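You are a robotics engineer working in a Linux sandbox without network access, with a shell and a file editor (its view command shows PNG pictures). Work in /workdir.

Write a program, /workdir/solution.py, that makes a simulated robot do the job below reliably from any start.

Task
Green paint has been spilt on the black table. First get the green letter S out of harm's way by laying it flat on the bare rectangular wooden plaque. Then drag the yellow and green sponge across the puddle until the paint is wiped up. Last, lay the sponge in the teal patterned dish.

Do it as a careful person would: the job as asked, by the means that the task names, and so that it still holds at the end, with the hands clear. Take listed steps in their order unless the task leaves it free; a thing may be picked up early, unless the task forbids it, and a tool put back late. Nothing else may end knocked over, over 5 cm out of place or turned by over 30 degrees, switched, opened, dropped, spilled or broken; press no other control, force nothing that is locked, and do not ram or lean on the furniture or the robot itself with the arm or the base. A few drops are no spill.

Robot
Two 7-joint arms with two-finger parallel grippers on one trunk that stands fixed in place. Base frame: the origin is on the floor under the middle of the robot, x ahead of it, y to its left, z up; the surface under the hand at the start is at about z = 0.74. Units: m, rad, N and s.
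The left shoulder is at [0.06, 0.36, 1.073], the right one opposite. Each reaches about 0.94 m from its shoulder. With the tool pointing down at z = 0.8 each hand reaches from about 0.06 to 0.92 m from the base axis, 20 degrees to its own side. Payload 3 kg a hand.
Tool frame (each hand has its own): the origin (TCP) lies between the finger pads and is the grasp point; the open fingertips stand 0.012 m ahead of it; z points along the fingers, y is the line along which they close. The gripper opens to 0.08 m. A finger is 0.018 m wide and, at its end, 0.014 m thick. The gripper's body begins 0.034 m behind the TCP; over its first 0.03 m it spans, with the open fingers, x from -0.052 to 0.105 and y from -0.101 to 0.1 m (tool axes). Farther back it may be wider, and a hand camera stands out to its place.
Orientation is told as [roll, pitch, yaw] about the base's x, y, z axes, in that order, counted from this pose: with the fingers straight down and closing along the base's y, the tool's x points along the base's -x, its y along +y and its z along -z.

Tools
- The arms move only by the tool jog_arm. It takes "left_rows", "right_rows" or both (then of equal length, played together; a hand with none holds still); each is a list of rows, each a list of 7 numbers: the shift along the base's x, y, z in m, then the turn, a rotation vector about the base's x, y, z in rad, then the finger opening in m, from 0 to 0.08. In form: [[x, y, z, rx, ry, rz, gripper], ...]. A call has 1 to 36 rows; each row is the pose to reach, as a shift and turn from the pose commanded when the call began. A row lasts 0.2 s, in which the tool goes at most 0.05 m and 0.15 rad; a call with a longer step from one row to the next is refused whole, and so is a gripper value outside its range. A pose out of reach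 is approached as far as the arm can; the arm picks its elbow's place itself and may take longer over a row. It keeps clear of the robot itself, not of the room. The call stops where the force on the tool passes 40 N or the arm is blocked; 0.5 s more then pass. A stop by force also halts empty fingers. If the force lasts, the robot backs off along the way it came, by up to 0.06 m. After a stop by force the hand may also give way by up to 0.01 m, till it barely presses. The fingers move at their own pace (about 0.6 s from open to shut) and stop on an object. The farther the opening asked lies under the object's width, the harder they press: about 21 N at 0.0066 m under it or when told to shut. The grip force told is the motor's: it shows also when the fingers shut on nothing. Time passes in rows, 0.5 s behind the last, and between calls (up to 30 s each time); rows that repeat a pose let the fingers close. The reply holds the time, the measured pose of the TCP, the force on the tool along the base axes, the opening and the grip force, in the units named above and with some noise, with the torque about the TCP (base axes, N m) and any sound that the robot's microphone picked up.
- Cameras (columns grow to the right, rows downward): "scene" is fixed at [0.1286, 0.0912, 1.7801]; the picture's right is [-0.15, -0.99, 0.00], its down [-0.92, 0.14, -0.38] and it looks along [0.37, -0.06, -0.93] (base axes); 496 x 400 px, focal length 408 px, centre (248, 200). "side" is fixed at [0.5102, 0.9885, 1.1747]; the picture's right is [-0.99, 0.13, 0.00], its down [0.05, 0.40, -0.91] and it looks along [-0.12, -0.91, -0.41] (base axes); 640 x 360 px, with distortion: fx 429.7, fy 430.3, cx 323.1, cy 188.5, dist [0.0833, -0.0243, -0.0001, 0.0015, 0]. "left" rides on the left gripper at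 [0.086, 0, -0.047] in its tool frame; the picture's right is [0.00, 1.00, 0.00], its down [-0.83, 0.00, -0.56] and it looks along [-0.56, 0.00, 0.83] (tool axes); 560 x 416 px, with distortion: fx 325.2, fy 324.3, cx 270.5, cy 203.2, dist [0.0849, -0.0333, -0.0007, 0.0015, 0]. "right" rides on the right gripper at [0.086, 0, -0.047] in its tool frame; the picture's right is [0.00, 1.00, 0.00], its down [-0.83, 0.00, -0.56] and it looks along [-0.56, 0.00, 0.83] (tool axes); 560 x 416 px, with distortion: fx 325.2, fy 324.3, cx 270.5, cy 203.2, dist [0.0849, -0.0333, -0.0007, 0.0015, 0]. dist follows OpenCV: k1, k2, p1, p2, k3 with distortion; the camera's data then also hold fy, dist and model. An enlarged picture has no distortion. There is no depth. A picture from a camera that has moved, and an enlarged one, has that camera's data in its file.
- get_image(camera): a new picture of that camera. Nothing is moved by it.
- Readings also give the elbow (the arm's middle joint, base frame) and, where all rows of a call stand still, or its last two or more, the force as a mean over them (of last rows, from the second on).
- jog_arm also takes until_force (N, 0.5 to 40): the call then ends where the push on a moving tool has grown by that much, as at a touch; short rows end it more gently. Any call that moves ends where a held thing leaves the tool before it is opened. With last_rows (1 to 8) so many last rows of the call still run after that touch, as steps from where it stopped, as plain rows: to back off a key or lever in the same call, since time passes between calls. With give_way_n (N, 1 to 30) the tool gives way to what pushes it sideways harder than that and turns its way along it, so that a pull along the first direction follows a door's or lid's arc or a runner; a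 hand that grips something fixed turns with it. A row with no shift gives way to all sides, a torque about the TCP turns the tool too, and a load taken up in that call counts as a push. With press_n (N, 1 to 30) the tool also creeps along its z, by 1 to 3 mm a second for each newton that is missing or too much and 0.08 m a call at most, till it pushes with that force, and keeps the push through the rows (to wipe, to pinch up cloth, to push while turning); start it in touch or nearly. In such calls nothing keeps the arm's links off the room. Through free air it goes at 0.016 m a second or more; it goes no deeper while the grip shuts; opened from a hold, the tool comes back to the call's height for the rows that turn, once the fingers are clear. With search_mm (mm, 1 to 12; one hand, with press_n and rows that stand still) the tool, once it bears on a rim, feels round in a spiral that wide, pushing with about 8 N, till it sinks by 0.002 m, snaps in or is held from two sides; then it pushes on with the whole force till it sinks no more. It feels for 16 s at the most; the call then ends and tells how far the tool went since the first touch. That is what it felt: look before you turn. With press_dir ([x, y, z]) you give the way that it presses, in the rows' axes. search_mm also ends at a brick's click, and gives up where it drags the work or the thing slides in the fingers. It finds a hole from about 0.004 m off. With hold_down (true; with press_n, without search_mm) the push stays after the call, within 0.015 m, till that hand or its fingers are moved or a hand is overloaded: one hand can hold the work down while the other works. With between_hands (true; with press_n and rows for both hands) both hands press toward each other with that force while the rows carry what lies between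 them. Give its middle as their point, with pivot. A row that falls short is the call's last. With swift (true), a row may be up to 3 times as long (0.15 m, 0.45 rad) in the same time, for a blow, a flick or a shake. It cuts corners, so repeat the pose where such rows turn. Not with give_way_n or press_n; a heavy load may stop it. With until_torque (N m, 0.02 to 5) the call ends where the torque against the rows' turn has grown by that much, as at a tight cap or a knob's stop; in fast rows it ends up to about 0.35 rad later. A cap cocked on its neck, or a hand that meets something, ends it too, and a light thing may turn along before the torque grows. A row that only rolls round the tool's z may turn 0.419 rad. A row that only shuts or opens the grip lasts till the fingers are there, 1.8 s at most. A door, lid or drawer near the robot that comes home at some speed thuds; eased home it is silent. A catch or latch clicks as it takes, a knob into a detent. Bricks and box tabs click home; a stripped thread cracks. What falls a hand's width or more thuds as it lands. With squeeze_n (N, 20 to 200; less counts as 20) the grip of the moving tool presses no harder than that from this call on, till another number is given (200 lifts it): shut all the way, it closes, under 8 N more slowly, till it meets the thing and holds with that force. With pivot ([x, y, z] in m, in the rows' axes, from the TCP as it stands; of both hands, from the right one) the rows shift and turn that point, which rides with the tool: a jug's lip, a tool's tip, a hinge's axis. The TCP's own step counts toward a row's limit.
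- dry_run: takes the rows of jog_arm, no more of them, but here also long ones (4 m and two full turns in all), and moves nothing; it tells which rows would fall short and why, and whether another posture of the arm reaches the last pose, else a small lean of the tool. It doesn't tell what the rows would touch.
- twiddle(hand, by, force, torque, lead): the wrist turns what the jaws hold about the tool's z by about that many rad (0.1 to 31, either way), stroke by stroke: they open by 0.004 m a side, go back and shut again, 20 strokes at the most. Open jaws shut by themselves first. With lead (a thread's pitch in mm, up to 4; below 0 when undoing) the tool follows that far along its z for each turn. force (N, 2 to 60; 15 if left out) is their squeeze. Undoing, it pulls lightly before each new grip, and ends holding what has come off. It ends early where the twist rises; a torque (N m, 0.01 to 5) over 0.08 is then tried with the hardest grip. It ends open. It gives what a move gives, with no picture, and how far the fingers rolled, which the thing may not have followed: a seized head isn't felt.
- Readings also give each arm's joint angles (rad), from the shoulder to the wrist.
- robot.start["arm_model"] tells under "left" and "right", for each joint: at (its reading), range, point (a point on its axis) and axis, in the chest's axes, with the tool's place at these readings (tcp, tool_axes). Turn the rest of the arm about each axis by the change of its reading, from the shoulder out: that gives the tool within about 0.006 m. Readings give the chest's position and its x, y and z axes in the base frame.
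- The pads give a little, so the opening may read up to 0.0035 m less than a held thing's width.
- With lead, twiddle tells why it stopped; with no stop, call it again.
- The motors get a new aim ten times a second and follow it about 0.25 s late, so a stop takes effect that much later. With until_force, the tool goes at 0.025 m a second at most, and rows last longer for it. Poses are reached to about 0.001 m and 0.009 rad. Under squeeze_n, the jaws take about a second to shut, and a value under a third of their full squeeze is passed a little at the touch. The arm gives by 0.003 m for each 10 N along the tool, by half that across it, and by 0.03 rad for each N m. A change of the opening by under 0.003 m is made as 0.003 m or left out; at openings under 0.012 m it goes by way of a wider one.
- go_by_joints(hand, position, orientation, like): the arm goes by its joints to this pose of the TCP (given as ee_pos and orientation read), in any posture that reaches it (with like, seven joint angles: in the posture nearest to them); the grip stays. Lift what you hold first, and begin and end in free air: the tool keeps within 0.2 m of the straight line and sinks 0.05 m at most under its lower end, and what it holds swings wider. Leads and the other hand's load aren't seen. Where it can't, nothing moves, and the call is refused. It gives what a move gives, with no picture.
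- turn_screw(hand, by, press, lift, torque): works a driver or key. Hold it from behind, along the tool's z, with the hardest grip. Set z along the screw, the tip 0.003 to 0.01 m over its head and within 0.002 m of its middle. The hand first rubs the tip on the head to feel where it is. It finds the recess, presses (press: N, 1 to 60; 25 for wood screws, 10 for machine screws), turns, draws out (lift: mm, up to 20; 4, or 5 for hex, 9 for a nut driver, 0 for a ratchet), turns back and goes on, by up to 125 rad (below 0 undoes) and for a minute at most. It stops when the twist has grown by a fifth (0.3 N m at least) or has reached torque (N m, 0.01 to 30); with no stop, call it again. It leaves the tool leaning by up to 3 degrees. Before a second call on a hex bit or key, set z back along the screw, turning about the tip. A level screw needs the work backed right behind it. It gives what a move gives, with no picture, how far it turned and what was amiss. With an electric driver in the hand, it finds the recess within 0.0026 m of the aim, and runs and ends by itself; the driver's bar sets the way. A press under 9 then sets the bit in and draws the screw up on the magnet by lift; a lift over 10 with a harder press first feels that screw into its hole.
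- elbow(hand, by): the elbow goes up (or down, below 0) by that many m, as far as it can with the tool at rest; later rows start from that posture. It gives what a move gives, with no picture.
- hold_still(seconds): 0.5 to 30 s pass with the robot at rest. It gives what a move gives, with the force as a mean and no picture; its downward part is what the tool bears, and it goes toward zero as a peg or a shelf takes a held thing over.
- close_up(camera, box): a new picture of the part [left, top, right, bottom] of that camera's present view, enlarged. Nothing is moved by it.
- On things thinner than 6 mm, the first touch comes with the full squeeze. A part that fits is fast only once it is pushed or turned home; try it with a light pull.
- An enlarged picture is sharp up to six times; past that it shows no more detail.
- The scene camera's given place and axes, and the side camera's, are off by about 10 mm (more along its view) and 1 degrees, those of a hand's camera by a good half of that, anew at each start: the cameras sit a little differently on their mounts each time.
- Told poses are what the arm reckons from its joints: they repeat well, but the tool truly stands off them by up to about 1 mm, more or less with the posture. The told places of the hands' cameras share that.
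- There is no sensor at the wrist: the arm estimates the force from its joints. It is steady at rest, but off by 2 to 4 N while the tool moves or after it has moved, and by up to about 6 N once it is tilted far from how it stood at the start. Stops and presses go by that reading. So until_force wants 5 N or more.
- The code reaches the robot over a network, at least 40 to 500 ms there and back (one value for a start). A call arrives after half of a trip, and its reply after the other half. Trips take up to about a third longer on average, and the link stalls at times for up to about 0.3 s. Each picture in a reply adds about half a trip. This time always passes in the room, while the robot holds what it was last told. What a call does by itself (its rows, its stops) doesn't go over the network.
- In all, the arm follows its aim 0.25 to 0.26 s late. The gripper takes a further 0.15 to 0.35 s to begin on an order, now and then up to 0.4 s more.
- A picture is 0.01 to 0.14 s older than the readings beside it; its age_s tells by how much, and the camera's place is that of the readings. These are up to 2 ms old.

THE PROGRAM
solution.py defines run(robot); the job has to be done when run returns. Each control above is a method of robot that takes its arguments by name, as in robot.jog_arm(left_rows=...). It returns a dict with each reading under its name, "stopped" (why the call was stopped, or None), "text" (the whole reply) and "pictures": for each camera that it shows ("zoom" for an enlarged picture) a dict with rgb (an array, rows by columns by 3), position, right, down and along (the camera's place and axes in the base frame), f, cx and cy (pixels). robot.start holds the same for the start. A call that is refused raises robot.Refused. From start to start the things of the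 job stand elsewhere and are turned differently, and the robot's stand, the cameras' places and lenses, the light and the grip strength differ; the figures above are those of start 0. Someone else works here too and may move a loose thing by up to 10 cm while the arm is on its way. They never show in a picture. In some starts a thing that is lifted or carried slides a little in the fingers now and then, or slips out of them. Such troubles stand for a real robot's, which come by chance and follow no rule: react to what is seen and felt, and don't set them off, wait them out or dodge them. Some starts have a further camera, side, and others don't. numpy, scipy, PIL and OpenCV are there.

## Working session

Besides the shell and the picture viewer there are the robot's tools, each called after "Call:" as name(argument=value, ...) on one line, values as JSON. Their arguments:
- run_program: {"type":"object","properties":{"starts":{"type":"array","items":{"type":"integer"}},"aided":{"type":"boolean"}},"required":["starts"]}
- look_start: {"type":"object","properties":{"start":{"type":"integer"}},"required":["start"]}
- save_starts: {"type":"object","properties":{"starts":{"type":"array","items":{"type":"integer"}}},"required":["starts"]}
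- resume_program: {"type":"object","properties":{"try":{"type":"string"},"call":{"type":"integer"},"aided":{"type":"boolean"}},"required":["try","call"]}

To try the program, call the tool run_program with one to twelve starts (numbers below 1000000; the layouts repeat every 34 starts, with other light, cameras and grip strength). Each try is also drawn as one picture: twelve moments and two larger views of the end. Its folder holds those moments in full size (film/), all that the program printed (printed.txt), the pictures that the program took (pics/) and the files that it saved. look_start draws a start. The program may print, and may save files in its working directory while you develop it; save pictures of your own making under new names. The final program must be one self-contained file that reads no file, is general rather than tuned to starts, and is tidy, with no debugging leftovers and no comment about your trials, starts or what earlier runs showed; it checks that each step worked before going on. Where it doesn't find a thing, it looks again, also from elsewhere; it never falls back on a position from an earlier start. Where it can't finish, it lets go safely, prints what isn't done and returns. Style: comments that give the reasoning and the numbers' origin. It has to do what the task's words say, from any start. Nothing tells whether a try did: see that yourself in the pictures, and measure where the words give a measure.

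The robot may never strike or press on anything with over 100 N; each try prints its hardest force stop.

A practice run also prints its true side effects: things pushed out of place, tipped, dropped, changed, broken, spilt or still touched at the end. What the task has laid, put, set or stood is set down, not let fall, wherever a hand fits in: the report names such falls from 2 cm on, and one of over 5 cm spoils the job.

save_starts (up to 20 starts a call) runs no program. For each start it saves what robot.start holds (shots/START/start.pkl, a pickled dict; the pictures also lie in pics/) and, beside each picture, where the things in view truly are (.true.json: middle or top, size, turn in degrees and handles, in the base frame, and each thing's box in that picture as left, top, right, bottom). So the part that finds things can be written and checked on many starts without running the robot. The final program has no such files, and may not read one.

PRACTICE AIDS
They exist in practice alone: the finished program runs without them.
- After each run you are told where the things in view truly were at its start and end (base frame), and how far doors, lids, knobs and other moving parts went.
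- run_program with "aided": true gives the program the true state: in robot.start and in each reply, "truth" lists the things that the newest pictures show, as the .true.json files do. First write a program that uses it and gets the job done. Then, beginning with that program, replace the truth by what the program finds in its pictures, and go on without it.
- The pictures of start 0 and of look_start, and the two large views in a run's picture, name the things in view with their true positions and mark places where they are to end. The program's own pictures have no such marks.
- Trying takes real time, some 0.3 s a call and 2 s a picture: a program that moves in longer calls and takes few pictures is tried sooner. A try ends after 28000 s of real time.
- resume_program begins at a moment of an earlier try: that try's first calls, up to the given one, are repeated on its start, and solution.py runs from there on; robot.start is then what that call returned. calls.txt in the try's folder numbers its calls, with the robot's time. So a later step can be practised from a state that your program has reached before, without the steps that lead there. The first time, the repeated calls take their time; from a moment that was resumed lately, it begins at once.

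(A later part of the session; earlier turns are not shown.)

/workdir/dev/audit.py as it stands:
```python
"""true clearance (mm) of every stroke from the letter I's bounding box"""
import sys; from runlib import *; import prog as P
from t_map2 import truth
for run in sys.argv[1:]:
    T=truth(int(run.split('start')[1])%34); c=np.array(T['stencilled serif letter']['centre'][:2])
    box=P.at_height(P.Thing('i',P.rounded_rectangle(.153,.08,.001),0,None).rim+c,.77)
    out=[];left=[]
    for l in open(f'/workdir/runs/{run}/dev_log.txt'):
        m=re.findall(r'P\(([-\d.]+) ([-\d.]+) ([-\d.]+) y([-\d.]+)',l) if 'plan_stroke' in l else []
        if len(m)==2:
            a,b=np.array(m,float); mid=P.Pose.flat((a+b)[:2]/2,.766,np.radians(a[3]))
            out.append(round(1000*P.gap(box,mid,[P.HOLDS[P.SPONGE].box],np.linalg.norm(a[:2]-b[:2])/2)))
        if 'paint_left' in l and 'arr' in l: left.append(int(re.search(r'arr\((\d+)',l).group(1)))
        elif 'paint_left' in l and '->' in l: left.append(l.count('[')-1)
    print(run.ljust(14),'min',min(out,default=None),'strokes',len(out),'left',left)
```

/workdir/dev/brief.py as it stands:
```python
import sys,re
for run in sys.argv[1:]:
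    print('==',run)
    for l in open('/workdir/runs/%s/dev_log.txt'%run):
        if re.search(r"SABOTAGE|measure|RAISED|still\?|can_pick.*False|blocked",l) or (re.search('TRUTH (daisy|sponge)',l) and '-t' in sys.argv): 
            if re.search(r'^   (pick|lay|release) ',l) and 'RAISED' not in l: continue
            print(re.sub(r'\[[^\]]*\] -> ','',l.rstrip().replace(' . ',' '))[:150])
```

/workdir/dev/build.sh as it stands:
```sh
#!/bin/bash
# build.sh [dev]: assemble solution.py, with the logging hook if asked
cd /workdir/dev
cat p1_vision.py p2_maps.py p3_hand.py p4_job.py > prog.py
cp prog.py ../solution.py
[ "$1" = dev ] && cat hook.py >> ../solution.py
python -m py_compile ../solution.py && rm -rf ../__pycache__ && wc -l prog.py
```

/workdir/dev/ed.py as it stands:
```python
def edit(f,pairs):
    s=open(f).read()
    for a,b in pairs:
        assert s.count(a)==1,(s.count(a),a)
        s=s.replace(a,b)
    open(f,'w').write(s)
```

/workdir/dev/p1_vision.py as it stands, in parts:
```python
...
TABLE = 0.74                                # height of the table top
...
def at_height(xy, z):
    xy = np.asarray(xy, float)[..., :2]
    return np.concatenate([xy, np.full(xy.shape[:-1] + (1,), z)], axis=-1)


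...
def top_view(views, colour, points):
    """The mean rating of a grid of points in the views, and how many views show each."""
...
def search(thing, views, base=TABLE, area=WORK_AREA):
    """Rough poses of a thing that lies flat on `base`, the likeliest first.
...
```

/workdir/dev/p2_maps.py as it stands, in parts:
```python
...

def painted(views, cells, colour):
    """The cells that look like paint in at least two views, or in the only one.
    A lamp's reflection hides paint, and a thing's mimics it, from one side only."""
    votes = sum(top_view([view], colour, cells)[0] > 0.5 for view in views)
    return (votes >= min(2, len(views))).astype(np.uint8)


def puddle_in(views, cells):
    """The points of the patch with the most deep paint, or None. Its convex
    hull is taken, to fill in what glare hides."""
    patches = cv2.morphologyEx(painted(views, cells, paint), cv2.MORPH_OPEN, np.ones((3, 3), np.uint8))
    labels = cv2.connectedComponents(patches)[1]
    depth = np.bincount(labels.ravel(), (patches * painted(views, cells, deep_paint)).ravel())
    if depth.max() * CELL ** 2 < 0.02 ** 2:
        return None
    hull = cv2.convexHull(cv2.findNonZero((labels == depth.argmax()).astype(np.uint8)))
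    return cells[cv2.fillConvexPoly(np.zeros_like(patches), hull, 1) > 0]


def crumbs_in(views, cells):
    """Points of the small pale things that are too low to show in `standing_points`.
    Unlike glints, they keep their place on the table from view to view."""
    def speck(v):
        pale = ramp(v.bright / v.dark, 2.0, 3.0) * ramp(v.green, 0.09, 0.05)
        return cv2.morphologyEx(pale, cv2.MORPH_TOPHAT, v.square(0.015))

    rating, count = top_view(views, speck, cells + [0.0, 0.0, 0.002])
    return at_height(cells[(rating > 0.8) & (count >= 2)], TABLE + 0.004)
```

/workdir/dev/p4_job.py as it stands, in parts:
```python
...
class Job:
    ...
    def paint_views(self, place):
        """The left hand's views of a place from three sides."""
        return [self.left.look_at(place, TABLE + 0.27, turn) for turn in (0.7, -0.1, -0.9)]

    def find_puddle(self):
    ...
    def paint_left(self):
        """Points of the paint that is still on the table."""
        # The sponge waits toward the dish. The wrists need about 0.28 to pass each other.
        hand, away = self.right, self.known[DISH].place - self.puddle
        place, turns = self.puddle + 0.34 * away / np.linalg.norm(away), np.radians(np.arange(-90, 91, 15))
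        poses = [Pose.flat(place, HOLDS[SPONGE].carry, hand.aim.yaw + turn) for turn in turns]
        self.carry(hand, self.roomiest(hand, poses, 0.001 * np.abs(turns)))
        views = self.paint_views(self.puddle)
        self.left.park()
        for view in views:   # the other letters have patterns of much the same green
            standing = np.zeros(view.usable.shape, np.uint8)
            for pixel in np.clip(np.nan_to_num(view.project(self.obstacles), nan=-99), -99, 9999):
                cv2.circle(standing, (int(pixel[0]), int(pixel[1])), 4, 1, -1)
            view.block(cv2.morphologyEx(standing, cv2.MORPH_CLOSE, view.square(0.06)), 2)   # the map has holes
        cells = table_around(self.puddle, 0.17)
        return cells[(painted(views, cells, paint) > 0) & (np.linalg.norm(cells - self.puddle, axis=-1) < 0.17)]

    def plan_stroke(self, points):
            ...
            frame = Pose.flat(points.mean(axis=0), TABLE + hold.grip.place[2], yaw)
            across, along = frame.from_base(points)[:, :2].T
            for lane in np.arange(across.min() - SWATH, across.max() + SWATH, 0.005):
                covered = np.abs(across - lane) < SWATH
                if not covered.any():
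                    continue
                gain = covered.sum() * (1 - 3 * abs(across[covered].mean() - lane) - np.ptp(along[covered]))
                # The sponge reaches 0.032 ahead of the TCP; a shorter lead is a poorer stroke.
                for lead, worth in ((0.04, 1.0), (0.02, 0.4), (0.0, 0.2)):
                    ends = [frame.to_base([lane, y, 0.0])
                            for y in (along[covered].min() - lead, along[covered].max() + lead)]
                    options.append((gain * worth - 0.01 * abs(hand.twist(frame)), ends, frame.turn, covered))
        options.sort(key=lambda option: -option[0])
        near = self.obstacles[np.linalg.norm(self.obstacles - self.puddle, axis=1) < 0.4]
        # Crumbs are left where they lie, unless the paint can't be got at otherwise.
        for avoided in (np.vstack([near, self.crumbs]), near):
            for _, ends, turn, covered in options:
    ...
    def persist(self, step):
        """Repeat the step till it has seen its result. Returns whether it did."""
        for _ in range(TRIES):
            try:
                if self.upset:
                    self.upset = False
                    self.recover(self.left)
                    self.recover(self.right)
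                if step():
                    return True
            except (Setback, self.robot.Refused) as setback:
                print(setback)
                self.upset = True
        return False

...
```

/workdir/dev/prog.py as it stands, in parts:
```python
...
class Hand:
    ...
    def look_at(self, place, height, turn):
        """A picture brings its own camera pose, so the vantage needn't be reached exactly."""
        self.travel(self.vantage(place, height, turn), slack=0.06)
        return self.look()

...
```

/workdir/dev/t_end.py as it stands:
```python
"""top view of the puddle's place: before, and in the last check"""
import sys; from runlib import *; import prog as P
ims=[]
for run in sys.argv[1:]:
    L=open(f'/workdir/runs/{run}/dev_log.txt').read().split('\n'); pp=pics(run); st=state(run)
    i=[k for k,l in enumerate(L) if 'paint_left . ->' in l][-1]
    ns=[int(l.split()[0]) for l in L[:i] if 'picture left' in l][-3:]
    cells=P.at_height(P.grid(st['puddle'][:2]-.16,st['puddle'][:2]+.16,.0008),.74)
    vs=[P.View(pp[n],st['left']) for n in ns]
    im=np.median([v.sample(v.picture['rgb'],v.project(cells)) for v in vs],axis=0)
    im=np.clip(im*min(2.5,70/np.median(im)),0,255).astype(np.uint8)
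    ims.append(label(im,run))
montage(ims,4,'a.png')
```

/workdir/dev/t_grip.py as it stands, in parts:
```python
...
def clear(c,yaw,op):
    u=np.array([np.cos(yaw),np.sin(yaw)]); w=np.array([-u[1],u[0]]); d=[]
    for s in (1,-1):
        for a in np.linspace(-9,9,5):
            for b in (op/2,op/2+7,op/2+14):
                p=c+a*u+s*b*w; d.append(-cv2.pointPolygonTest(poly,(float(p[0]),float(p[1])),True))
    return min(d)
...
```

```bash
cd /workdir/dev; python - <<'EOF'
from ed import edit
edit('p2_maps.py',[
('''def painted(views, cells, colour):
    """The cells that look like paint in at least two views, or in the only one.
    A lamp's reflection hides paint, and a thing's mimics it, from one side only."""
''','''def showing(views, cells, colour):
    """1 for the cells that have the colour in at least two views, or in the only one.
    Reflections in the glossy top both hide and mimic colours, but shift from view to view."""
'''),
('cv2.morphologyEx(painted(views, cells, paint)','cv2.morphologyEx(showing(views, cells, paint)'),
('patches * painted(views, cells, deep_paint)','patches * showing(views, cells, deep_paint)'),
('''    """Points of the small pale things that are too low to show in `standing_points`.
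    Unlike glints, they keep their place on the table from view to view."""
''','''    """Points of the small pale things that are too low to show in `standing_points`."""
'''),
('''    rating, count = top_view(views, speck, cells + [0.0, 0.0, 0.002])
    return at_height(cells[(rating > 0.8) & (count >= 2)], TABLE + 0.004)
''','''    return at_height(cells[showing(views, cells + [0.0, 0.0, 0.002], speck) > 0], TABLE + 0.004)
'''),
])
edit('p4_job.py',[
('''        """The left hand's views of a place from three sides."""
        return [self.left.look_at(place, TABLE + 0.27, turn) for turn in (0.7, -0.1, -0.9)]
''','''        """The left hand's views of a place from four sides. Between them the lamps'
        reflections shift by their own width, so that two views of each spot are clear."""
        return [self.left.look_at(place, TABLE + 0.27, turn) for turn in (0.7, -0.1, -0.9, -1.7)]
'''),
('(painted(views, cells, paint) > 0)','(showing(views, cells, paint) > 0)'),
])
EOF
grep -n "painted" p[1-4]*.py; ./build.sh dev; python brief.py 020_start110 020_start117 020_start111| cut -c1-140 | grep -v "plaque\|dish"
```

```text
1177 prog.py
== 020_start110
   measure left letter S Fit(P(0.6384 0.0238 0.7400 y0.3 t0.0) s0.83 e2.34)
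   still? letter S Fit(P(0.6355 0.0230 0.7400 y-5.6 t0.0) s0.08 e0.06) shift 0.0030
   pick left letter S RAISED the letter S has moved
   measure left letter S Fit(P(0.7231 -0.0017 0.7400 y2.9 t0.0) s0.86 e1.49)
   measure left letter S Fit(P(0.7231 -0.0018 0.7400 y2.9 t0.0) s0.84 e1.57)
   can_pick left letter S -> False
   still? letter S Fit(P(0.7227 -0.0017 0.7400 y2.9 t0.0) s0.83 e0.60) shift 0.0004
   still? letter S Fit(P(0.7224 -0.0011 0.7400 y2.9 t0.0) s0.91 e0.49) shift 0.0010
   measure left letter S Fit(P(0.6714 -0.0002 0.7400 y4.8 t0.0) s0.85 e1.66)
   measure left letter S Fit(P(0.6709 -0.0001 0.7400 y4.8 t0.0) s0.84 e1.59)
   still? letter S Fit(P(0.6707 -0.0002 0.7400 y4.8 t0.0) s0.86 e0.66) shift 0.0002
   still? letter S Fit(P(0.6709 -0.0002 0.7400 y4.7 t0.0) s0.75 e0.45) shift 0.0001
   measure left letter S Fit(P(0.4396 0.3692 0.7580 y90.3 t0.0) s0.94 e1.80)
   measure right sponge Fit(P(0.4306 -0.1424 0.7400 y29.7 t0.0) s0.99 e1.97)
   still? sponge Fit(P(0.4318 -0.1431 0.7400 y29.7 t0.0) s0.95 e0.95) shift 0.0014
   still? sponge Fit(P(0.4317 -0.1433 0.7400 y29.7 t0.0) s0.92 e0.91) shift 0.0015
   measure right sponge Fit(P(0.4571 -0.3786 0.7450 y113.5 t0.0) s0.99 e1.98)
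   measure left letter S Fit(P(0.4394 0.3693 0.7580 y90.3 t0.0) s0.94 e1.80)
== 020_start117
   measure left letter S Fit(P(0.6384 0.0243 0.7400 y0.5 t0.0) s0.82 e2.36)
   still? letter S Fit(P(0.6383 0.0239 0.7400 y0.4 t0.0) s0.86 e0.61) shift 0.0004
   still? letter S Fit(P(0.6377 0.0240 0.7400 y0.3 t0.0) s0.80 e0.36) shift 0.0008
   pick left letter S RAISED the letter S slipped out of the fingers
   measure left letter S Fit(P(0.6318 0.0316 0.7400 y7.0 t0.0) s0.83 e1.57)
   still? letter S Fit(P(0.6314 0.0313 0.7400 y6.9 t0.0) s0.86 e0.59) shift 0.0005
   still? letter S Fit(P(0.6310 0.0312 0.7400 y6.7 t0.0) s0.77 e0.34) shift 0.0009
   measure left letter S Fit(P(0.4544 0.4075 0.7580 y95.6 t0.0) s0.94 e1.79)
   measure right sponge Fit(P(0.5142 -0.1692 0.7400 y102.5 t0.0) s1.00 e1.99)
   still? sponge Fit(P(0.5134 -0.1682 0.7400 y102.7 t0.0) s0.97 e0.97) shift 0.0013
   still? sponge Fit(P(0.5134 -0.1678 0.7400 y102.5 t0.0) s0.96 e0.96) shift 0.0016
   measure right sponge Fit(P(0.3893 -0.3758 0.7450 y98.4 t0.0) s0.99 e1.99)
   measure left letter S Fit(P(0.4546 0.4077 0.7580 y95.6 t0.0) s0.93 e1.76)
== 020_start111
   measure left letter S Fit(P(0.5635 0.0173 0.7400 y-1.9 t0.0) s0.83 e2.37)
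   still? letter S Fit(P(0.5631 0.0170 0.7400 y-2.0 t0.0) s0.83 e0.59) shift 0.0006
   still? letter S Fit(P(0.5639 0.0173 0.7400 y-2.0 t0.0) s0.83 e0.39) shift 0.0004
   measure left letter S Fit(P(0.3829 0.3409 0.7580 y85.4 t0.0) s0.95 e1.83)
   measure right sponge Fit(P(0.3479 -0.1201 0.7400 y48.3 t0.0) s0.99 e1.97)
   still? sponge Fit(P(0.3492 -0.1195 0.7400 y48.3 t0.0) s0.99 e0.99) shift 0.0014
   still? sponge Fit(P(0.3496 -0.1194 0.7400 y48.1 t0.0) s0.96 e0.90) shift 0.0018
   measure right sponge Fit(P(0.3965 -0.3709 0.7450 y82.8 t0.0) s0.95 e1.90)
   measure left letter S Fit(P(0.3828 0.3406 0.7580 y85.3 t0.0) s0.96 e1.86)
```

Call:
run_program(starts=[119,120,121,123,124,126,127,131,133,134,135,142])

```text
start 119: the program ran to its end; ended at 344 s after 150 calls; force stops 0; side effects: none; picture: runs/021_start119/film.png
truly, at the start (base frame, m): daisy letter middle [0.64, 0.014, 0.758], turned -96.0 degrees; bare plaque middle [0.423, 0.407, 0.749], turned 54.0 degrees; sponge middle [0.47, -0.14, 0.756]; patterned dish top [0.395, -0.394, 0.745], turned -92.0 degrees; mosaic letter middle [0.618, 0.322, 0.755], turned -90.0 degrees; tub lid middle [0.704, 0.16, 0.789], turned -144.0 degrees; stencilled serif letter middle [0.513, 0.156, 0.755], turned -90.0 degrees; filler tub middle [0.704, 0.16, 0.765], turned -144.0 degrees; patterned dish middle [0.395, -0.394, 0.75], turned -92.0 degrees; stencilled tee letter middle [0.615, 0.449, 0.755], turned -90.0 degrees; flowered mug middle [0.711, -0.145, 0.791], turned -154.0 degrees; filler crumb middle [0.612, -0.082, 0.741], turned -39.0 degrees; jar lid middle [0.867, 0.334, 0.819], turned -155.0 degrees; jar lid middle [0.828, 0.082, 0.805], turned -97.0 degrees; sage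 paint jar middle [0.867, 0.334, 0.782], turned -155.0 degrees; mint paint jar middle [0.828, 0.082, 0.775], turned -97.0 degrees
truly, at the end (base frame, m): daisy letter middle [0.422, 0.409, 0.776], turned -34.0 degrees; bare plaque middle [0.423, 0.407, 0.749], turned 54.0 degrees; sponge middle [0.396, -0.394, 0.761]; patterned dish top [0.395, -0.394, 0.745], turned -92.0 degrees; filler crumb middle [0.536, 0.539, 0.741], turned 14.0 degrees; patterned dish middle [0.395, -0.394, 0.75], turned -92.0 degrees; stencilled tee letter middle [0.615, 0.449, 0.755], turned -90.0 degrees; mosaic letter middle [0.618, 0.322, 0.755], turned -90.0 degrees
truly, parts that move: phone cover turns from 0 (shut) to 175 (open) degrees: -0 at the start, -0 to -0 on the way, -0 at the end
Done.

start 120: the program ran to its end; ended at 351 s after 150 calls; force stops 0; side effects: none; picture: runs/021_start120/film.png
truly, at the start (base frame, m): daisy letter middle [0.638, 0.074, 0.758], turned -90.0 degrees; bare plaque middle [0.426, 0.399, 0.749], turned 61.0 degrees; sponge middle [0.457, -0.108, 0.756]; patterned dish top [0.418, -0.323, 0.745], turned 52.0 degrees; stencilled serif letter middle [0.513, 0.206, 0.755], turned -90.0 degrees; filler crumb middle [0.469, 0.252, 0.741], turned -90.0 degrees; tub lid middle [0.704, 0.21, 0.789], turned -144.0 degrees; filler tub middle [0.704, 0.21, 0.765], turned -144.0 degrees; mosaic letter middle [0.618, 0.372, 0.755], turned -90.0 degrees; patterned dish middle [0.418, -0.323, 0.75], turned 52.0 degrees; flowered mug middle [0.711, -0.095, 0.791], turned -154.0 degrees; filler crumb middle [0.612, -0.032, 0.741], turned -39.0 degrees; jar lid middle [0.828, 0.132, 0.805], turned -97.0 degrees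; mint paint jar middle [0.828, 0.132, 0.775], turned -97.0 degrees; stencilled tee letter middle [0.615, 0.499, 0.755], turned -90.0 degrees; jar lid middle [0.867, 0.384, 0.819], turned -155.0 degrees
truly, at the end (base frame, m): daisy letter middle [0.424, 0.399, 0.776], turned -29.0 degrees; bare plaque middle [0.426, 0.399, 0.749], turned 61.0 degrees; sponge middle [0.419, -0.323, 0.761]; patterned dish top [0.418, -0.323, 0.745], turned 52.0 degrees; stencilled tee letter middle [0.615, 0.499, 0.755], turned -90.0 degrees; mosaic letter middle [0.618, 0.372, 0.755], turned -90.0 degrees; patterned dish middle [0.418, -0.323, 0.75], turned 52.0 degrees
truly, parts that move: phone cover turns from 0 (shut) to 175 (open) degrees: -0 at the start, -0 to -0 on the way, -0 at the end
Done.

start 121: the program ran to its end; ended at 505 s after 216 calls; force stops 0; side effects: none; picture: runs/021_start121/film.png
truly, at the start (base frame, m): daisy letter middle [0.638, 0.074, 0.758], turned -90.0 degrees; bare plaque middle [0.408, 0.418, 0.749], turned 179.0 degrees; sponge middle [0.411, -0.076, 0.756]; patterned dish top [0.465, -0.299, 0.745], turned -88.0 degrees; flowered mug middle [0.711, -0.095, 0.791], turned -154.0 degrees; tub lid middle [0.704, 0.21, 0.789], turned -144.0 degrees; stencilled serif letter middle [0.513, 0.206, 0.755], turned -90.0 degrees; mosaic letter middle [0.618, 0.372, 0.755], turned -90.0 degrees; patterned dish middle [0.465, -0.299, 0.75], turned -88.0 degrees; filler crumb middle [0.612, -0.032, 0.741], turned -39.0 degrees; filler tub middle [0.704, 0.21, 0.765], turned -144.0 degrees; stencilled tee letter middle [0.615, 0.499, 0.755], turned -90.0 degrees; jar lid middle [0.828, 0.132, 0.805], turned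 -97.0 degrees; painted crate middle [0.88, -0.339, 0.829], turned -150.0 degrees; jar lid middle [0.867, 0.384, 0.819], turned -155.0 degrees; mint paint jar middle [0.828, 0.132, 0.775], turned -97.0 degrees
truly, at the end (base frame, m): daisy letter middle [0.409, 0.42, 0.776], turned -89.0 degrees; bare plaque middle [0.408, 0.418, 0.749], turned 179.0 degrees; sponge middle [0.466, -0.287, 0.761]; patterned dish top [0.465, -0.299, 0.745], turned -88.0 degrees; stencilled tee letter middle [0.615, 0.499, 0.755], turned -90.0 degrees; mosaic letter middle [0.618, 0.372, 0.755], turned -90.0 degrees; patterned dish middle [0.465, -0.299, 0.75], turned -88.0 degrees
truly, parts that move: phone cover turns from 0 (shut) to 175 (open) degrees: -0 at the start, -0 to -0 on the way, -0 at the end
the letter S has moved
the letter S slipped out of the fingers
Done.

start 123: the program ran to its end; ended at 351 s after 150 calls; force stops 0; side effects: none; picture: runs/021_start123/film.png
truly, at the start (base frame, m): daisy letter middle [0.671, 0.02, 0.758], turned 91.0 degrees; bare plaque middle [0.495, 0.388, 0.749], turned 68.0 degrees; sponge middle [0.469, -0.11, 0.756]; patterned dish top [0.471, -0.429, 0.745], turned 75.0 degrees; filler crumb middle [0.519, 0.202, 0.741], turned -90.0 degrees; stencilled serif letter middle [0.563, 0.156, 0.755], turned -90.0 degrees; flowered mug middle [0.761, -0.145, 0.791], turned -154.0 degrees; mosaic letter middle [0.668, 0.322, 0.755], turned -90.0 degrees; filler crumb middle [0.662, -0.082, 0.741], turned -39.0 degrees; patterned dish middle [0.471, -0.429, 0.75], turned 75.0 degrees; tub lid middle [0.754, 0.16, 0.789], turned -144.0 degrees; filler tub middle [0.754, 0.16, 0.765], turned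 -144.0 degrees; stencilled tee letter middle [0.665, 0.449, 0.755], turned -90.0 degrees; painted crate middle [0.93, -0.389, 0.829], turned -150.0 degrees
truly, at the end (base frame, m): daisy letter middle [0.496, 0.389, 0.776], turned 159.0 degrees; bare plaque middle [0.495, 0.388, 0.749], turned 68.0 degrees; sponge middle [0.472, -0.429, 0.761]; patterned dish top [0.471, -0.429, 0.745], turned 75.0 degrees; filler crumb middle [0.586, 0.539, 0.741], turned 14.0 degrees; patterned dish middle [0.471, -0.429, 0.75], turned 75.0 degrees; stencilled tee letter middle [0.665, 0.449, 0.755], turned -90.0 degrees
truly, parts that move: phone cover turns from 0 (shut) to 175 (open) degrees: -0 at the start, -0 to -0 on the way, -0 at the end
Done.

start 124: the program ran to its end; ended at 433 s after 156 calls; force stops 0; side effects: none; picture: runs/021_start124/film.png
truly, at the start (base frame, m): daisy letter middle [0.638, 0.024, 0.758], turned -90.0 degrees; bare plaque middle [0.412, 0.361, 0.749], turned -5.0 degrees; sponge middle [0.405, -0.122, 0.756]; patterned dish top [0.401, -0.39, 0.745], turned -84.0 degrees; stencilled serif letter middle [0.513, 0.156, 0.755], turned -90.0 degrees; filler crumb middle [0.469, 0.202, 0.741], turned -90.0 degrees; tub lid middle [0.704, 0.16, 0.789], turned -144.0 degrees; mosaic letter middle [0.618, 0.322, 0.755], turned -90.0 degrees; filler tub middle [0.704, 0.16, 0.765], turned -144.0 degrees; filler crumb middle [0.612, -0.082, 0.741], turned -39.0 degrees; flowered mug middle [0.711, -0.145, 0.791], turned -154.0 degrees; patterned dish middle [0.401, -0.39, 0.75], turned -84.0 degrees; stencilled tee letter middle [0.615, 0.449, 0.755], turned -90.0 degrees; jar lid middle [0.828, 0.082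, 0.805], turned -97.0 degrees; mint paint jar middle [0.828, 0.082, 0.775], turned -97.0 degrees; jar lid middle [0.867, 0.334, 0.819], turned -155.0 degrees
truly, at the end (base frame, m): daisy letter middle [0.411, 0.361, 0.776], turned -95.0 degrees; bare plaque middle [0.412, 0.361, 0.749], turned -5.0 degrees; sponge middle [0.401, -0.389, 0.761]; patterned dish top [0.401, -0.39, 0.745], turned -84.0 degrees; patterned dish middle [0.401, -0.39, 0.75], turned -84.0 degrees; stencilled tee letter middle [0.615, 0.449, 0.755], turned -90.0 degrees; mosaic letter middle [0.618, 0.322, 0.755], turned -90.0 degrees
truly, parts that move: phone cover turns from 0 (shut) to 175 (open) degrees: -0 at the start, -0 to -0 on the way, -0 at the end
Done.

start 126: the program ran to its end; ended at 466 s after 203 calls; force stops 0; side effects: none; picture: runs/021_start126/film.png
truly, at the start (base frame, m): daisy letter middle [0.688, 0.074, 0.758], turned -90.0 degrees; bare plaque middle [0.457, 0.423, 0.749], turned -90.0 degrees; sponge middle [0.454, -0.108, 0.756]; patterned dish top [0.484, -0.351, 0.745], turned 10.0 degrees; patterned dish middle [0.484, -0.351, 0.75], turned 10.0 degrees; stencilled serif letter middle [0.563, 0.206, 0.755], turned -90.0 degrees; tub lid middle [0.754, 0.21, 0.789], turned -144.0 degrees; flowered mug middle [0.761, -0.095, 0.791], turned -154.0 degrees; filler crumb middle [0.519, 0.252, 0.741], turned -90.0 degrees; filler crumb middle [0.662, -0.032, 0.741], turned -39.0 degrees; filler tub middle [0.754, 0.21, 0.765], turned -144.0 degrees; mosaic letter middle [0.668, 0.372, 0.755], turned -90.0 degrees; jar lid middle [0.878, 0.132, 0.805], turned -97.0 degrees; mint paint jar middle [0.878, 0.132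, 0.775], turned -97.0 degrees; stencilled tee letter middle [0.665, 0.499, 0.755], turned -90.0 degrees; jar lid middle [0.917, 0.384, 0.819], turned -155.0 degrees
truly, at the end (base frame, m): daisy letter middle [0.455, 0.423, 0.776], turned 2.0 degrees; bare plaque middle [0.457, 0.423, 0.749], turned -90.0 degrees; sponge middle [0.484, -0.35, 0.761]; patterned dish top [0.484, -0.351, 0.745], turned 10.0 degrees; stencilled tee letter middle [0.665, 0.499, 0.755], turned -90.0 degrees; patterned dish middle [0.484, -0.351, 0.75], turned 10.0 degrees; mosaic letter middle [0.668, 0.372, 0.755], turned -90.0 degrees
truly, parts that move: phone cover turns from 0 (shut) to 175 (open) degrees: -0 at the start, -0 to -0 on the way, -0 at the end
the letter S slipped out of the fingers
Done.

start 127: the program ran to its end; ended at 382 s after 165 calls; force stops 0; side effects: none; picture: runs/021_start127/film.png
truly, at the start (base frame, m): daisy letter middle [0.71, 0.058, 0.758], turned -83.0 degrees; bare plaque middle [0.506, 0.451, 0.749], turned 172.0 degrees; sponge middle [0.533, -0.079, 0.756]; patterned dish top [0.54, -0.392, 0.745], turned 104.0 degrees; stencilled serif letter middle [0.613, 0.206, 0.755], turned -90.0 degrees; filler crumb middle [0.569, 0.252, 0.741], turned -90.0 degrees; patterned dish middle [0.54, -0.392, 0.75], turned 104.0 degrees; mosaic letter middle [0.718, 0.372, 0.755], turned -90.0 degrees; tub lid middle [0.804, 0.21, 0.789], turned -144.0 degrees; filler tub middle [0.804, 0.21, 0.765], turned -144.0 degrees; filler crumb middle [0.712, -0.032, 0.741], turned -39.0 degrees; flowered mug middle [0.811, -0.095, 0.791], turned -154.0 degrees
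truly, at the end (base frame, m): daisy letter middle [0.505, 0.453, 0.776], turned -95.0 degrees; bare plaque middle [0.506, 0.451, 0.749], turned 172.0 degrees; sponge middle [0.539, -0.39, 0.761]; patterned dish top [0.54, -0.392, 0.745], turned 104.0 degrees; filler crumb middle [0.636, 0.589, 0.741], turned 14.0 degrees; patterned dish middle [0.54, -0.392, 0.75], turned 104.0 degrees; stencilled tee letter middle [0.715, 0.499, 0.755], turned -90.0 degrees
truly, parts that move: phone cover turns from 0 (shut) to 175 (open) degrees: -0 at the start, -0 to -0 on the way, -0 at the end
Done.

start 131: the program ran to its end; ended at 564 s after 231 calls; force stops 0; side effects: none; picture: runs/021_start131/film.png
truly, at the start (base frame, m): daisy letter middle [0.738, 0.024, 0.758], turned -90.0 degrees; bare plaque middle [0.536, 0.393, 0.749], turned -2.0 degrees; sponge middle [0.497, -0.146, 0.756]; patterned dish top [0.556, -0.384, 0.745], turned 114.0 degrees; patterned dish middle [0.556, -0.384, 0.75], turned 114.0 degrees; mosaic letter middle [0.718, 0.322, 0.755], turned -90.0 degrees; stencilled serif letter middle [0.613, 0.156, 0.755], turned -90.0 degrees; filler crumb middle [0.569, 0.202, 0.741], turned -90.0 degrees; tub lid middle [0.804, 0.16, 0.789], turned -144.0 degrees; filler crumb middle [0.712, -0.082, 0.741], turned -39.0 degrees; flowered mug middle [0.811, -0.145, 0.791], turned -154.0 degrees; filler tub middle [0.804, 0.16, 0.765], turned -144.0 degrees; stencilled tee letter middle [0.715, 0.449, 0.755], turned -90.0 degrees; filler crumb middle [0.636, 0.539, 0.741], turned 14.0 degrees; jar lid middle [0.967, 0.334, 0.819], turned -155.0 degrees; jar lid middle [0.928, 0.082, 0.805], turned -97.0 degrees
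truly, at the end (base frame, m): daisy letter middle [0.536, 0.395, 0.776], turned -90.0 degrees; bare plaque middle [0.536, 0.393, 0.749], turned -2.0 degrees; sponge middle [0.556, -0.378, 0.761]; patterned dish top [0.557, -0.384, 0.745], turned 114.0 degrees; filler crumb middle [0.636, 0.539, 0.741], turned 14.0 degrees; patterned dish middle [0.557, -0.384, 0.75], turned 114.0 degrees; stencilled tee letter middle [0.715, 0.449, 0.755], turned -90.0 degrees
truly, parts that move: phone cover turns from 0 (shut) to 175 (open) degrees: -0 at the start, -0 to -0 on the way, -0 at the end
the letter S has moved
the letter S slipped out of the fingers
Done.

start 133: the program ran to its end; ended at 350 s after 150 calls; force stops 0; side effects: none; picture: runs/021_start133/film.png
truly, at the start (base frame, m): daisy letter middle [0.657, 0.015, 0.758], turned -86.0 degrees; bare plaque middle [0.449, 0.364, 0.749], turned -101.0 degrees; sponge middle [0.515, -0.183, 0.756]; patterned dish top [0.489, -0.386, 0.745], turned 149.0 degrees; stencilled serif letter middle [0.563, 0.156, 0.755], turned -90.0 degrees; filler crumb middle [0.519, 0.202, 0.741], turned -90.0 degrees; patterned dish middle [0.489, -0.386, 0.75], turned 149.0 degrees; tub lid middle [0.754, 0.16, 0.789], turned -144.0 degrees; mosaic letter middle [0.668, 0.322, 0.755], turned -90.0 degrees; filler tub middle [0.754, 0.16, 0.765], turned -144.0 degrees; flowered mug middle [0.761, -0.145, 0.791], turned -154.0 degrees; filler crumb middle [0.662, -0.082, 0.741], turned -39.0 degrees; stencilled tee letter middle [0.665, 0.449, 0.755], turned -90.0 degrees; jar lid middle [0.878, 0.082, 0.805], turned -97.0 degrees; mint paint jar middle [0.878, 0.082, 0.775], turned -97.0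 degrees
truly, at the end (base frame, m): daisy letter middle [0.448, 0.363, 0.776], turned -11.0 degrees; bare plaque middle [0.449, 0.364, 0.749], turned -101.0 degrees; sponge middle [0.491, -0.385, 0.761]; patterned dish top [0.489, -0.386, 0.745], turned 149.0 degrees; patterned dish middle [0.489, -0.386, 0.75], turned 149.0 degrees; stencilled tee letter middle [0.665, 0.449, 0.755], turned -90.0 degrees
truly, parts that move: phone cover turns from 0 (shut) to 175 (open) degrees: -0 at the start, -0 to -0 on the way, -0 at the end
Done.

start 134: the program ran to its end; ended at 402 s after 173 calls; force stops 0; side effects: none; picture: runs/021_start134/film.png
truly, at the start (base frame, m): daisy letter middle [0.688, 0.024, 0.758], turned -90.0 degrees; bare plaque middle [0.458, 0.423, 0.749], turned -96.0 degrees; sponge middle [0.537, -0.09, 0.756]; patterned dish top [0.48, -0.304, 0.745], turned 17.0 degrees; filler crumb middle [0.519, 0.202, 0.741], turned -90.0 degrees; stencilled serif letter middle [0.563, 0.156, 0.755], turned -90.0 degrees; mosaic letter middle [0.668, 0.322, 0.755], turned -90.0 degrees; flowered mug middle [0.761, -0.145, 0.791], turned -154.0 degrees; stencilled tee letter middle [0.665, 0.449, 0.755], turned -90.0 degrees; tub lid middle [0.754, 0.16, 0.789], turned -144.0 degrees; filler crumb middle [0.662, -0.082, 0.741], turned -39.0 degrees; filler crumb middle [0.586, 0.539, 0.741], turned 14.0 degrees; patterned dish middle [0.48, -0.304, 0.75], turned 17.0 degrees; filler tub middle [0.754, 0.16, 0.765], turned -144.0 degrees; jar lid middle [0.917, 0.334, 0.819], turned -155.0 degrees
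truly, at the end (base frame, m): daisy letter middle [0.457, 0.423, 0.776], turned -4.0 degrees; bare plaque middle [0.458, 0.423, 0.749], turned -96.0 degrees; sponge middle [0.48, -0.303, 0.761]; patterned dish top [0.48, -0.304, 0.745], turned 17.0 degrees; filler crumb middle [0.586, 0.539, 0.741], turned 14.0 degrees; stencilled tee letter middle [0.665, 0.449, 0.755], turned -90.0 degrees; patterned dish middle [0.48, -0.304, 0.75], turned 17.0 degrees
truly, parts that move: phone cover turns from 0 (shut) to 175 (open) degrees: -0 at the start, -0 to -0 on the way, -0 at the end
Done.

start 135: the program ran to its end; ended at 447 s after 176 calls; force stops 0; side effects: none; picture: runs/021_start135/film.png
truly, at the start (base frame, m): daisy letter middle [0.638, 0.024, 0.758], turned -90.0 degrees; bare plaque middle [0.383, 0.408, 0.749], turned -85.0 degrees; sponge middle [0.411, -0.137, 0.756]; patterned dish top [0.41, -0.347, 0.745], turned 71.0 degrees; mosaic letter middle [0.618, 0.322, 0.755], turned -90.0 degrees; flowered mug middle [0.711, -0.145, 0.791], turned -154.0 degrees; patterned dish middle [0.41, -0.347, 0.75], turned 71.0 degrees; tub lid middle [0.704, 0.16, 0.789], turned -144.0 degrees; stencilled tee letter middle [0.615, 0.449, 0.755], turned -90.0 degrees; filler crumb middle [0.612, -0.082, 0.741], turned -39.0 degrees; stencilled serif letter middle [0.513, 0.156, 0.755], turned -90.0 degrees; filler tub middle [0.704, 0.16, 0.765], turned -144.0 degrees; jar lid middle [0.867, 0.334, 0.819], turned -155.0 degrees; filler crumb middle [0.536, 0.539, 0.741], turned 14.0 degrees; sage paint jar middle [0.867, 0.334, 0.782], turned -155.0 degrees; jar lid middle [0.828, 0.082, 0.805], turned -97.0 degrees
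truly, at the end (base frame, m): daisy letter middle [0.386, 0.406, 0.776], turned 5.0 degrees; bare plaque middle [0.383, 0.408, 0.749], turned -85.0 degrees; sponge middle [0.412, -0.347, 0.761]; patterned dish top [0.41, -0.347, 0.745], turned 71.0 degrees; filler crumb middle [0.536, 0.539, 0.741], turned 14.0 degrees; stencilled tee letter middle [0.615, 0.449, 0.755], turned -90.0 degrees; patterned dish middle [0.41, -0.347, 0.75], turned 71.0 degrees; mosaic letter middle [0.618, 0.322, 0.755], turned -90.0 degrees
truly, parts that move: phone cover turns from 0 (shut) to 175 (open) degrees: -0 at the start, -0 to -0 on the way, -0 at the end
the letter S slipped out of the fingers
Done.

start 142: the program crashed; ended at 274 s after 109 calls; force stops 0; side effects: sponge is still touched; picture: runs/021_start142/film.png
truly, at the start (base frame, m): daisy letter middle [0.738, -0.026, 0.758], turned -90.0 degrees; bare plaque middle [0.519, 0.319, 0.749], turned 29.0 degrees; sponge middle [0.489, -0.134, 0.756]; patterned dish top [0.548, -0.353, 0.745], turned 78.0 degrees; patterned dish middle [0.548, -0.353, 0.75], turned 78.0 degrees; filler crumb middle [0.569, 0.152, 0.741], turned -90.0 degrees; stencilled serif letter middle [0.613, 0.106, 0.755], turned -90.0 degrees; mosaic letter middle [0.718, 0.272, 0.755], turned -90.0 degrees; filler crumb middle [0.712, -0.132, 0.741], turned -39.0 degrees; tub lid middle [0.804, 0.11, 0.789], turned -144.0 degrees; flowered mug middle [0.811, -0.195, 0.791], turned -154.0 degrees; stencilled tee letter middle [0.715, 0.399, 0.755], turned -90.0 degrees; filler tub middle [0.804, 0.11, 0.765], turned -144.0 degrees
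truly, at the end (base frame, m): daisy letter middle [0.518, 0.321, 0.776], turned -58.0 degrees; bare plaque middle [0.519, 0.319, 0.749], turned 29.0 degrees; sponge middle [0.607, 0.009, 0.757]; patterned dish top [0.548, -0.353, 0.745], turned 78.0 degrees; stencilled serif letter middle [0.613, 0.106, 0.755], turned -90.0 degrees; filler crumb middle [0.569, 0.152, 0.741], turned -90.0 degrees; filler tub middle [0.804, 0.11, 0.765], turned -144.0 degrees; tub lid middle [0.804, 0.11, 0.789], turned -144.0 degrees; mosaic letter middle [0.718, 0.272, 0.755], turned -90.0 degrees; flowered mug middle [0.811, -0.195, 0.791], turned -154.0 degrees; mint paint jar middle [0.928, 0.032, 0.775], turned -97.0 degrees; jar lid middle [0.928, 0.032, 0.805], turned -97.0 degrees; patterned dish middle [0.548, -0.353, 0.75], turned 78.0 degrees; stencilled tee letter middle [0.715, 0.399, 0.755], turned -90.0 degrees; flat paintbrush middle [1.031, 0.081, 0.808], turned 21.0 degrees; water bottle middle [1.046, 0.0, 0.832], turned -119.0 degrees
truly, parts that move: phone cover turns from 0 (shut) to 175 (open) degrees: -0 at the start, -0 to -0 on the way, -0 at the end
solution.py:1065: RuntimeWarning: invalid value encountered in divide
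  for goal in (last, Pose(first.place + 0.04 * way / np.linalg.norm(way), first.turn)):
Traceback (most recent call last):
  File "solution.py", line 1240, in run
    _run(_Spy(robot))
    ~~~~^^^^^^^^^^^^^
  File "solution.py", line 1170, in run
    wiped = letter and job.persist(job.paint_wiped)
                       ~~~~~~~~~~~^^^^^^^^^^^^^^^^^
  File "solution.py", line 1147, in persist
    if step():
       ~~~~^^
  File "solution.py", line 1103, in paint_wiped
    self.stroke(first, last)
    ~~~~~~~~~~~^^^^^^^^^^^^^
  File "solution.py", line 1066, in stroke
    stopped = hand.follow(hand.line(hand.aim, goal.at(hand.aim.place[2]), 0.006), press_n=6)
                          ~~~~~~~~~^^^^^^^^^^^^^^^^^^^^^^^^^^^^^^^^^^^^^^^^^^^^^
  File "solution.py", line 619, in line
    count = int(max(np.linalg.norm(goal.place - start.place) / step, turn / 0.085)) + 1
            ~~~^^^^^^^^^^^^^^^^^^^^^^^^^^^^^^^^^^^^^^^^^^^^^^^^^^^^^^^^^^^^^^^^^^^^
ValueError: cannot convert float NaN to integer
```

```bash
cd /workdir/dev; grep "plan_stroke" ../runs/021_start142/dev_log.txt; python audit.py $(ls ../runs | grep -E "^021"); for r in ../runs/02[01]*; do grep plan_stroke $r/dev_log.txt | python -c "
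import sys,re,numpy as np
o=[]
for l in sys.stdin:
    m=re.findall(r'P\(([-\d.]+) ([-\d.]+) ',l); n=re.search(r'arr\((\d+)',l).group(1)
    o.append(n+':'+(str(round(1000*np.linalg.norm(np.diff(np.array(m,float),axis=0)))) if m else '-'))
print('$r'[8:],*o)"; done
```

```text
   plan_stroke . arr(2635, 3) -> [P(0.4860 0.0269 0.7660 y60.0 t0.0), P(0.6571 -0.0718 0.7660 y60.0 t0.0), arr(2635,)]
   plan_stroke . arr(677, 3) -> [P(0.5043 0.0010 0.7660 y90.0 t0.0), P(0.6543 0.0010 0.7660 y90.0 t0.0), arr(677,)]
   plan_stroke . arr(328, 3) -> [P(0.5231 -0.1024 0.7660 y135.0 t0.0), P(0.5987 -0.0268 0.7660 y135.0 t0.0), arr(328,)]
   plan_stroke . arr(50, 3) -> [P(0.5063 0.0020 0.7660 y90.0 t0.0), P(0.6343 0.0020 0.7660 y90.0 t0.0), arr(50,)]
   plan_stroke . arr(25, 3) -> [P(0.4823 -0.0480 0.7660 y90.0 t0.0), P(0.6383 -0.0480 0.7660 y90.0 t0.0), arr(25,)]
   plan_stroke . arr(19, 3) -> [P(0.6068 0.0090 0.7660 y120.0 t0.0), P(0.6068 0.0090 0.7660 y120.0 t0.0), arr(19,)]
021_start119   min 3 strokes 4 left [261, 1]
021_start120   min 14 strokes 4 left [325, 0]
021_start121   min 12 strokes 6 left [243, 0]
021_start123   min 13 strokes 4 left [379, 0]
021_start124   min 16 strokes 5 left [300, 0]
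021_start126   min 13 strokes 4 left [291, 0]
021_start127   min 2 strokes 6 left [318, 0]
021_start131   min 16 strokes 7 left [308, 14, 0]
021_start133   min 14 strokes 4 left [359, 0]
021_start134   min 14 strokes 6 left [330, 0]
021_start135   min 11 strokes 4 left [293, 0]
021_start142   min 0 strokes 6 left []
020_start102 2452:186 640:185 320:142 92:94 38:17 27:- 265:121
020_start103 2624:199 678:150 278:126 322:144 22:87
020_start105 2639:204 614:150 205:112
020_start106 2577:196 663:154 211:103 22:120 263:141
020_start108 2514:196 606:150 255:105 21:82 18:- 276:138
020_start109 2587:196 662:150 286:128 317:145 22:92
020_start110 2599:197 672:156 197:96 367:149 8:108
020_start111 2431:188 630:150 212:103 20:25 321:146 10:84
020_start113 2603:202 599:150 7:148 220:113
020_start115 2606:197 674:148 332:107 49:128 278:136
020_start116 2631:198 681:156 185:96 319:136 17:85
020_start117 2592:197 654:154 209:103 19:- 302:166
021_start119 2650:204 610:150 12:133 261:114
021_start120 2635:199 677:148 294:128 325:153
021_start121 2645:199 681:150 332:107 49:126 25:156 18:- 243:139
021_start123 2632:198 682:154 187:96 379:158
021_start124 2664:198 704:150 296:107 14:94 300:142
021_start126 2575:198 646:152 194:96 291:139
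021_start127 2628:198 667:154 217:103 22:82 20:17 10:- 318:161
021_start131 2536:196 635:150 227:103 34:120 13:80 12:- 308:145 14:95
021_start133 2631:197 678:150 292:128 359:179
021_start134 2684:200 705:152 296:106 21:106 7:156 330:154
021_start135 2598:197 661:152 188:96 293:142
021_start142 2635:198 677:150 328:107 50:128 25:156 19:0
```

```bash
cd /workdir/dev; python - <<'EOF'
from ed import edit
edit('p4_job.py',[
('for lead, worth in ((0.04, 1.0), (0.02, 0.4), (0.0, 0.2)):','for lead, worth in ((0.04, 1.0), (0.02, 0.4)):'),
('''            except (Setback, self.robot.Refused) as setback:
''','''            # The last two come from numpy and OpenCV where a measurement makes no sense.
            except (Setback, self.robot.Refused, ValueError, cv2.error) as setback:
'''),
])
EOF
./build.sh dev; for r in 121 126 131 135; do echo == $r; grep -B1 "RAISED" ../runs/021_start$r/dev_log.txt | cut -c1-150;  grep "measure . left letter\|can_pick" ../runs/021_start$r/dev_log.txt | sed 's/.*->//' ; done; python t_end.py $(ls ../runs | grep -E "^021" | grep -v 142)
```

```text
1178 prog.py
== 121
   still? letter S Fit(P(0.6394 0.0718 0.7400 y10.0 t0.0) s0.07 e0.05) shift 0.0023
   pick . left letter S RAISED the letter S has moved
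--
52 t106.3 left 5  [0.6872, 0.0586, 0.825] [0.0, -0.004, -1.808] F [1.2, -0.1, -1.6] 0.0 29.1 stopped in row 5 (left hand): the held thing left the too
   pick . left letter S RAISED the letter S slipped out of the fingers
 Fit(P(0.6390 0.0740 0.7400 y0.8 t0.0) s0.80 e2.29)
 True
 Fit(P(0.6900 0.0580 0.7400 y0.3 t0.0) s0.84 e1.51)
 Fit(P(0.6901 0.0583 0.7400 y0.4 t0.0) s0.82 e1.54)
 True
 Fit(P(0.6849 0.0578 0.7400 y2.2 t0.0) s0.81 e1.55)
 True
 Fit(P(0.4092 0.4203 0.7580 y2.0 t0.0) s0.90 e1.71)
 Fit(P(0.4100 0.4199 0.7580 y2.1 t0.0) s0.90 e1.71)
== 126
26 t53.9 left 5  [0.6853, 0.0742, 0.8201] [0.002, 0.0, -1.805] F [0.1, -0.7, 0.4] 0.0 21.7 stopped in row 5 (left hand): the held thing left the tool;
   pick . left letter S RAISED the letter S slipped out of the fingers
 Fit(P(0.6884 0.0739 0.7400 y0.5 t0.0) s0.84 e2.34)
 True
 Fit(P(0.6872 0.0764 0.7400 y1.3 t0.0) s0.84 e1.59)
 False
 Fit(P(0.6356 0.0785 0.7400 y3.7 t0.0) s0.85 e1.67)
 Fit(P(0.6355 0.0789 0.7400 y3.7 t0.0) s0.84 e1.59)
 True
 Fit(P(0.4555 0.4237 0.7580 y92.9 t0.0) s0.94 e1.79)
 Fit(P(0.4552 0.4239 0.7580 y92.9 t0.0) s0.93 e1.79)
== 131
   still? letter S Fit(P(0.7448 0.0255 0.7400 y0.8 t0.0) s0.05 e0.04) shift 0.0068
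   pick . left letter S RAISED the letter S has moved
--
52 t113.7 left 5  [0.6706, 0.0467, 0.8221] [-0.002, 0.004, -1.799] F [-0.7, 1.1, 0.1] 0.0 28.7 stopped in row 5 (left hand): the held thing left the t
   pick . left letter S RAISED the letter S slipped out of the fingers
 Fit(P(0.7384 0.0234 0.7400 y-0.0 t0.0) s0.81 e2.30)
 True
 Fit(P(0.6741 0.0466 0.7400 y0.6 t0.0) s0.79 e1.49)
 Fit(P(0.6738 0.0462 0.7400 y0.7 t0.0) s0.76 e1.44)
 True
 Fit(P(0.6760 0.0508 0.7400 y8.5 t0.0) s0.77 e1.45)
 True
 Fit(P(0.5364 0.3940 0.7580 y-0.3 t0.0) s0.90 e1.72)
 Fit(P(0.5362 0.3940 0.7580 y-0.2 t0.0) s0.89 e1.70)
== 135
26 t56.8 left 5  [0.6355, 0.023, 0.8251] [0.002, 0.0, -1.82] F [-0.7, -0.1, -0.3] 0.0 21.5 stopped in row 5 (left hand): the held thing left the tool;
   pick . left letter S RAISED the letter S slipped out of the fingers
 Fit(P(0.6389 0.0229 0.7400 y-0.1 t0.0) s0.86 e2.47)
 True
 Fit(P(0.6391 0.0263 0.7400 y0.1 t0.0) s0.83 e1.57)
 True
 Fit(P(0.3859 0.4072 0.7580 y95.3 t0.0) s0.97 e1.86)
 Fit(P(0.3855 0.4079 0.7580 y95.4 t0.0) s0.96 e1.85)
```

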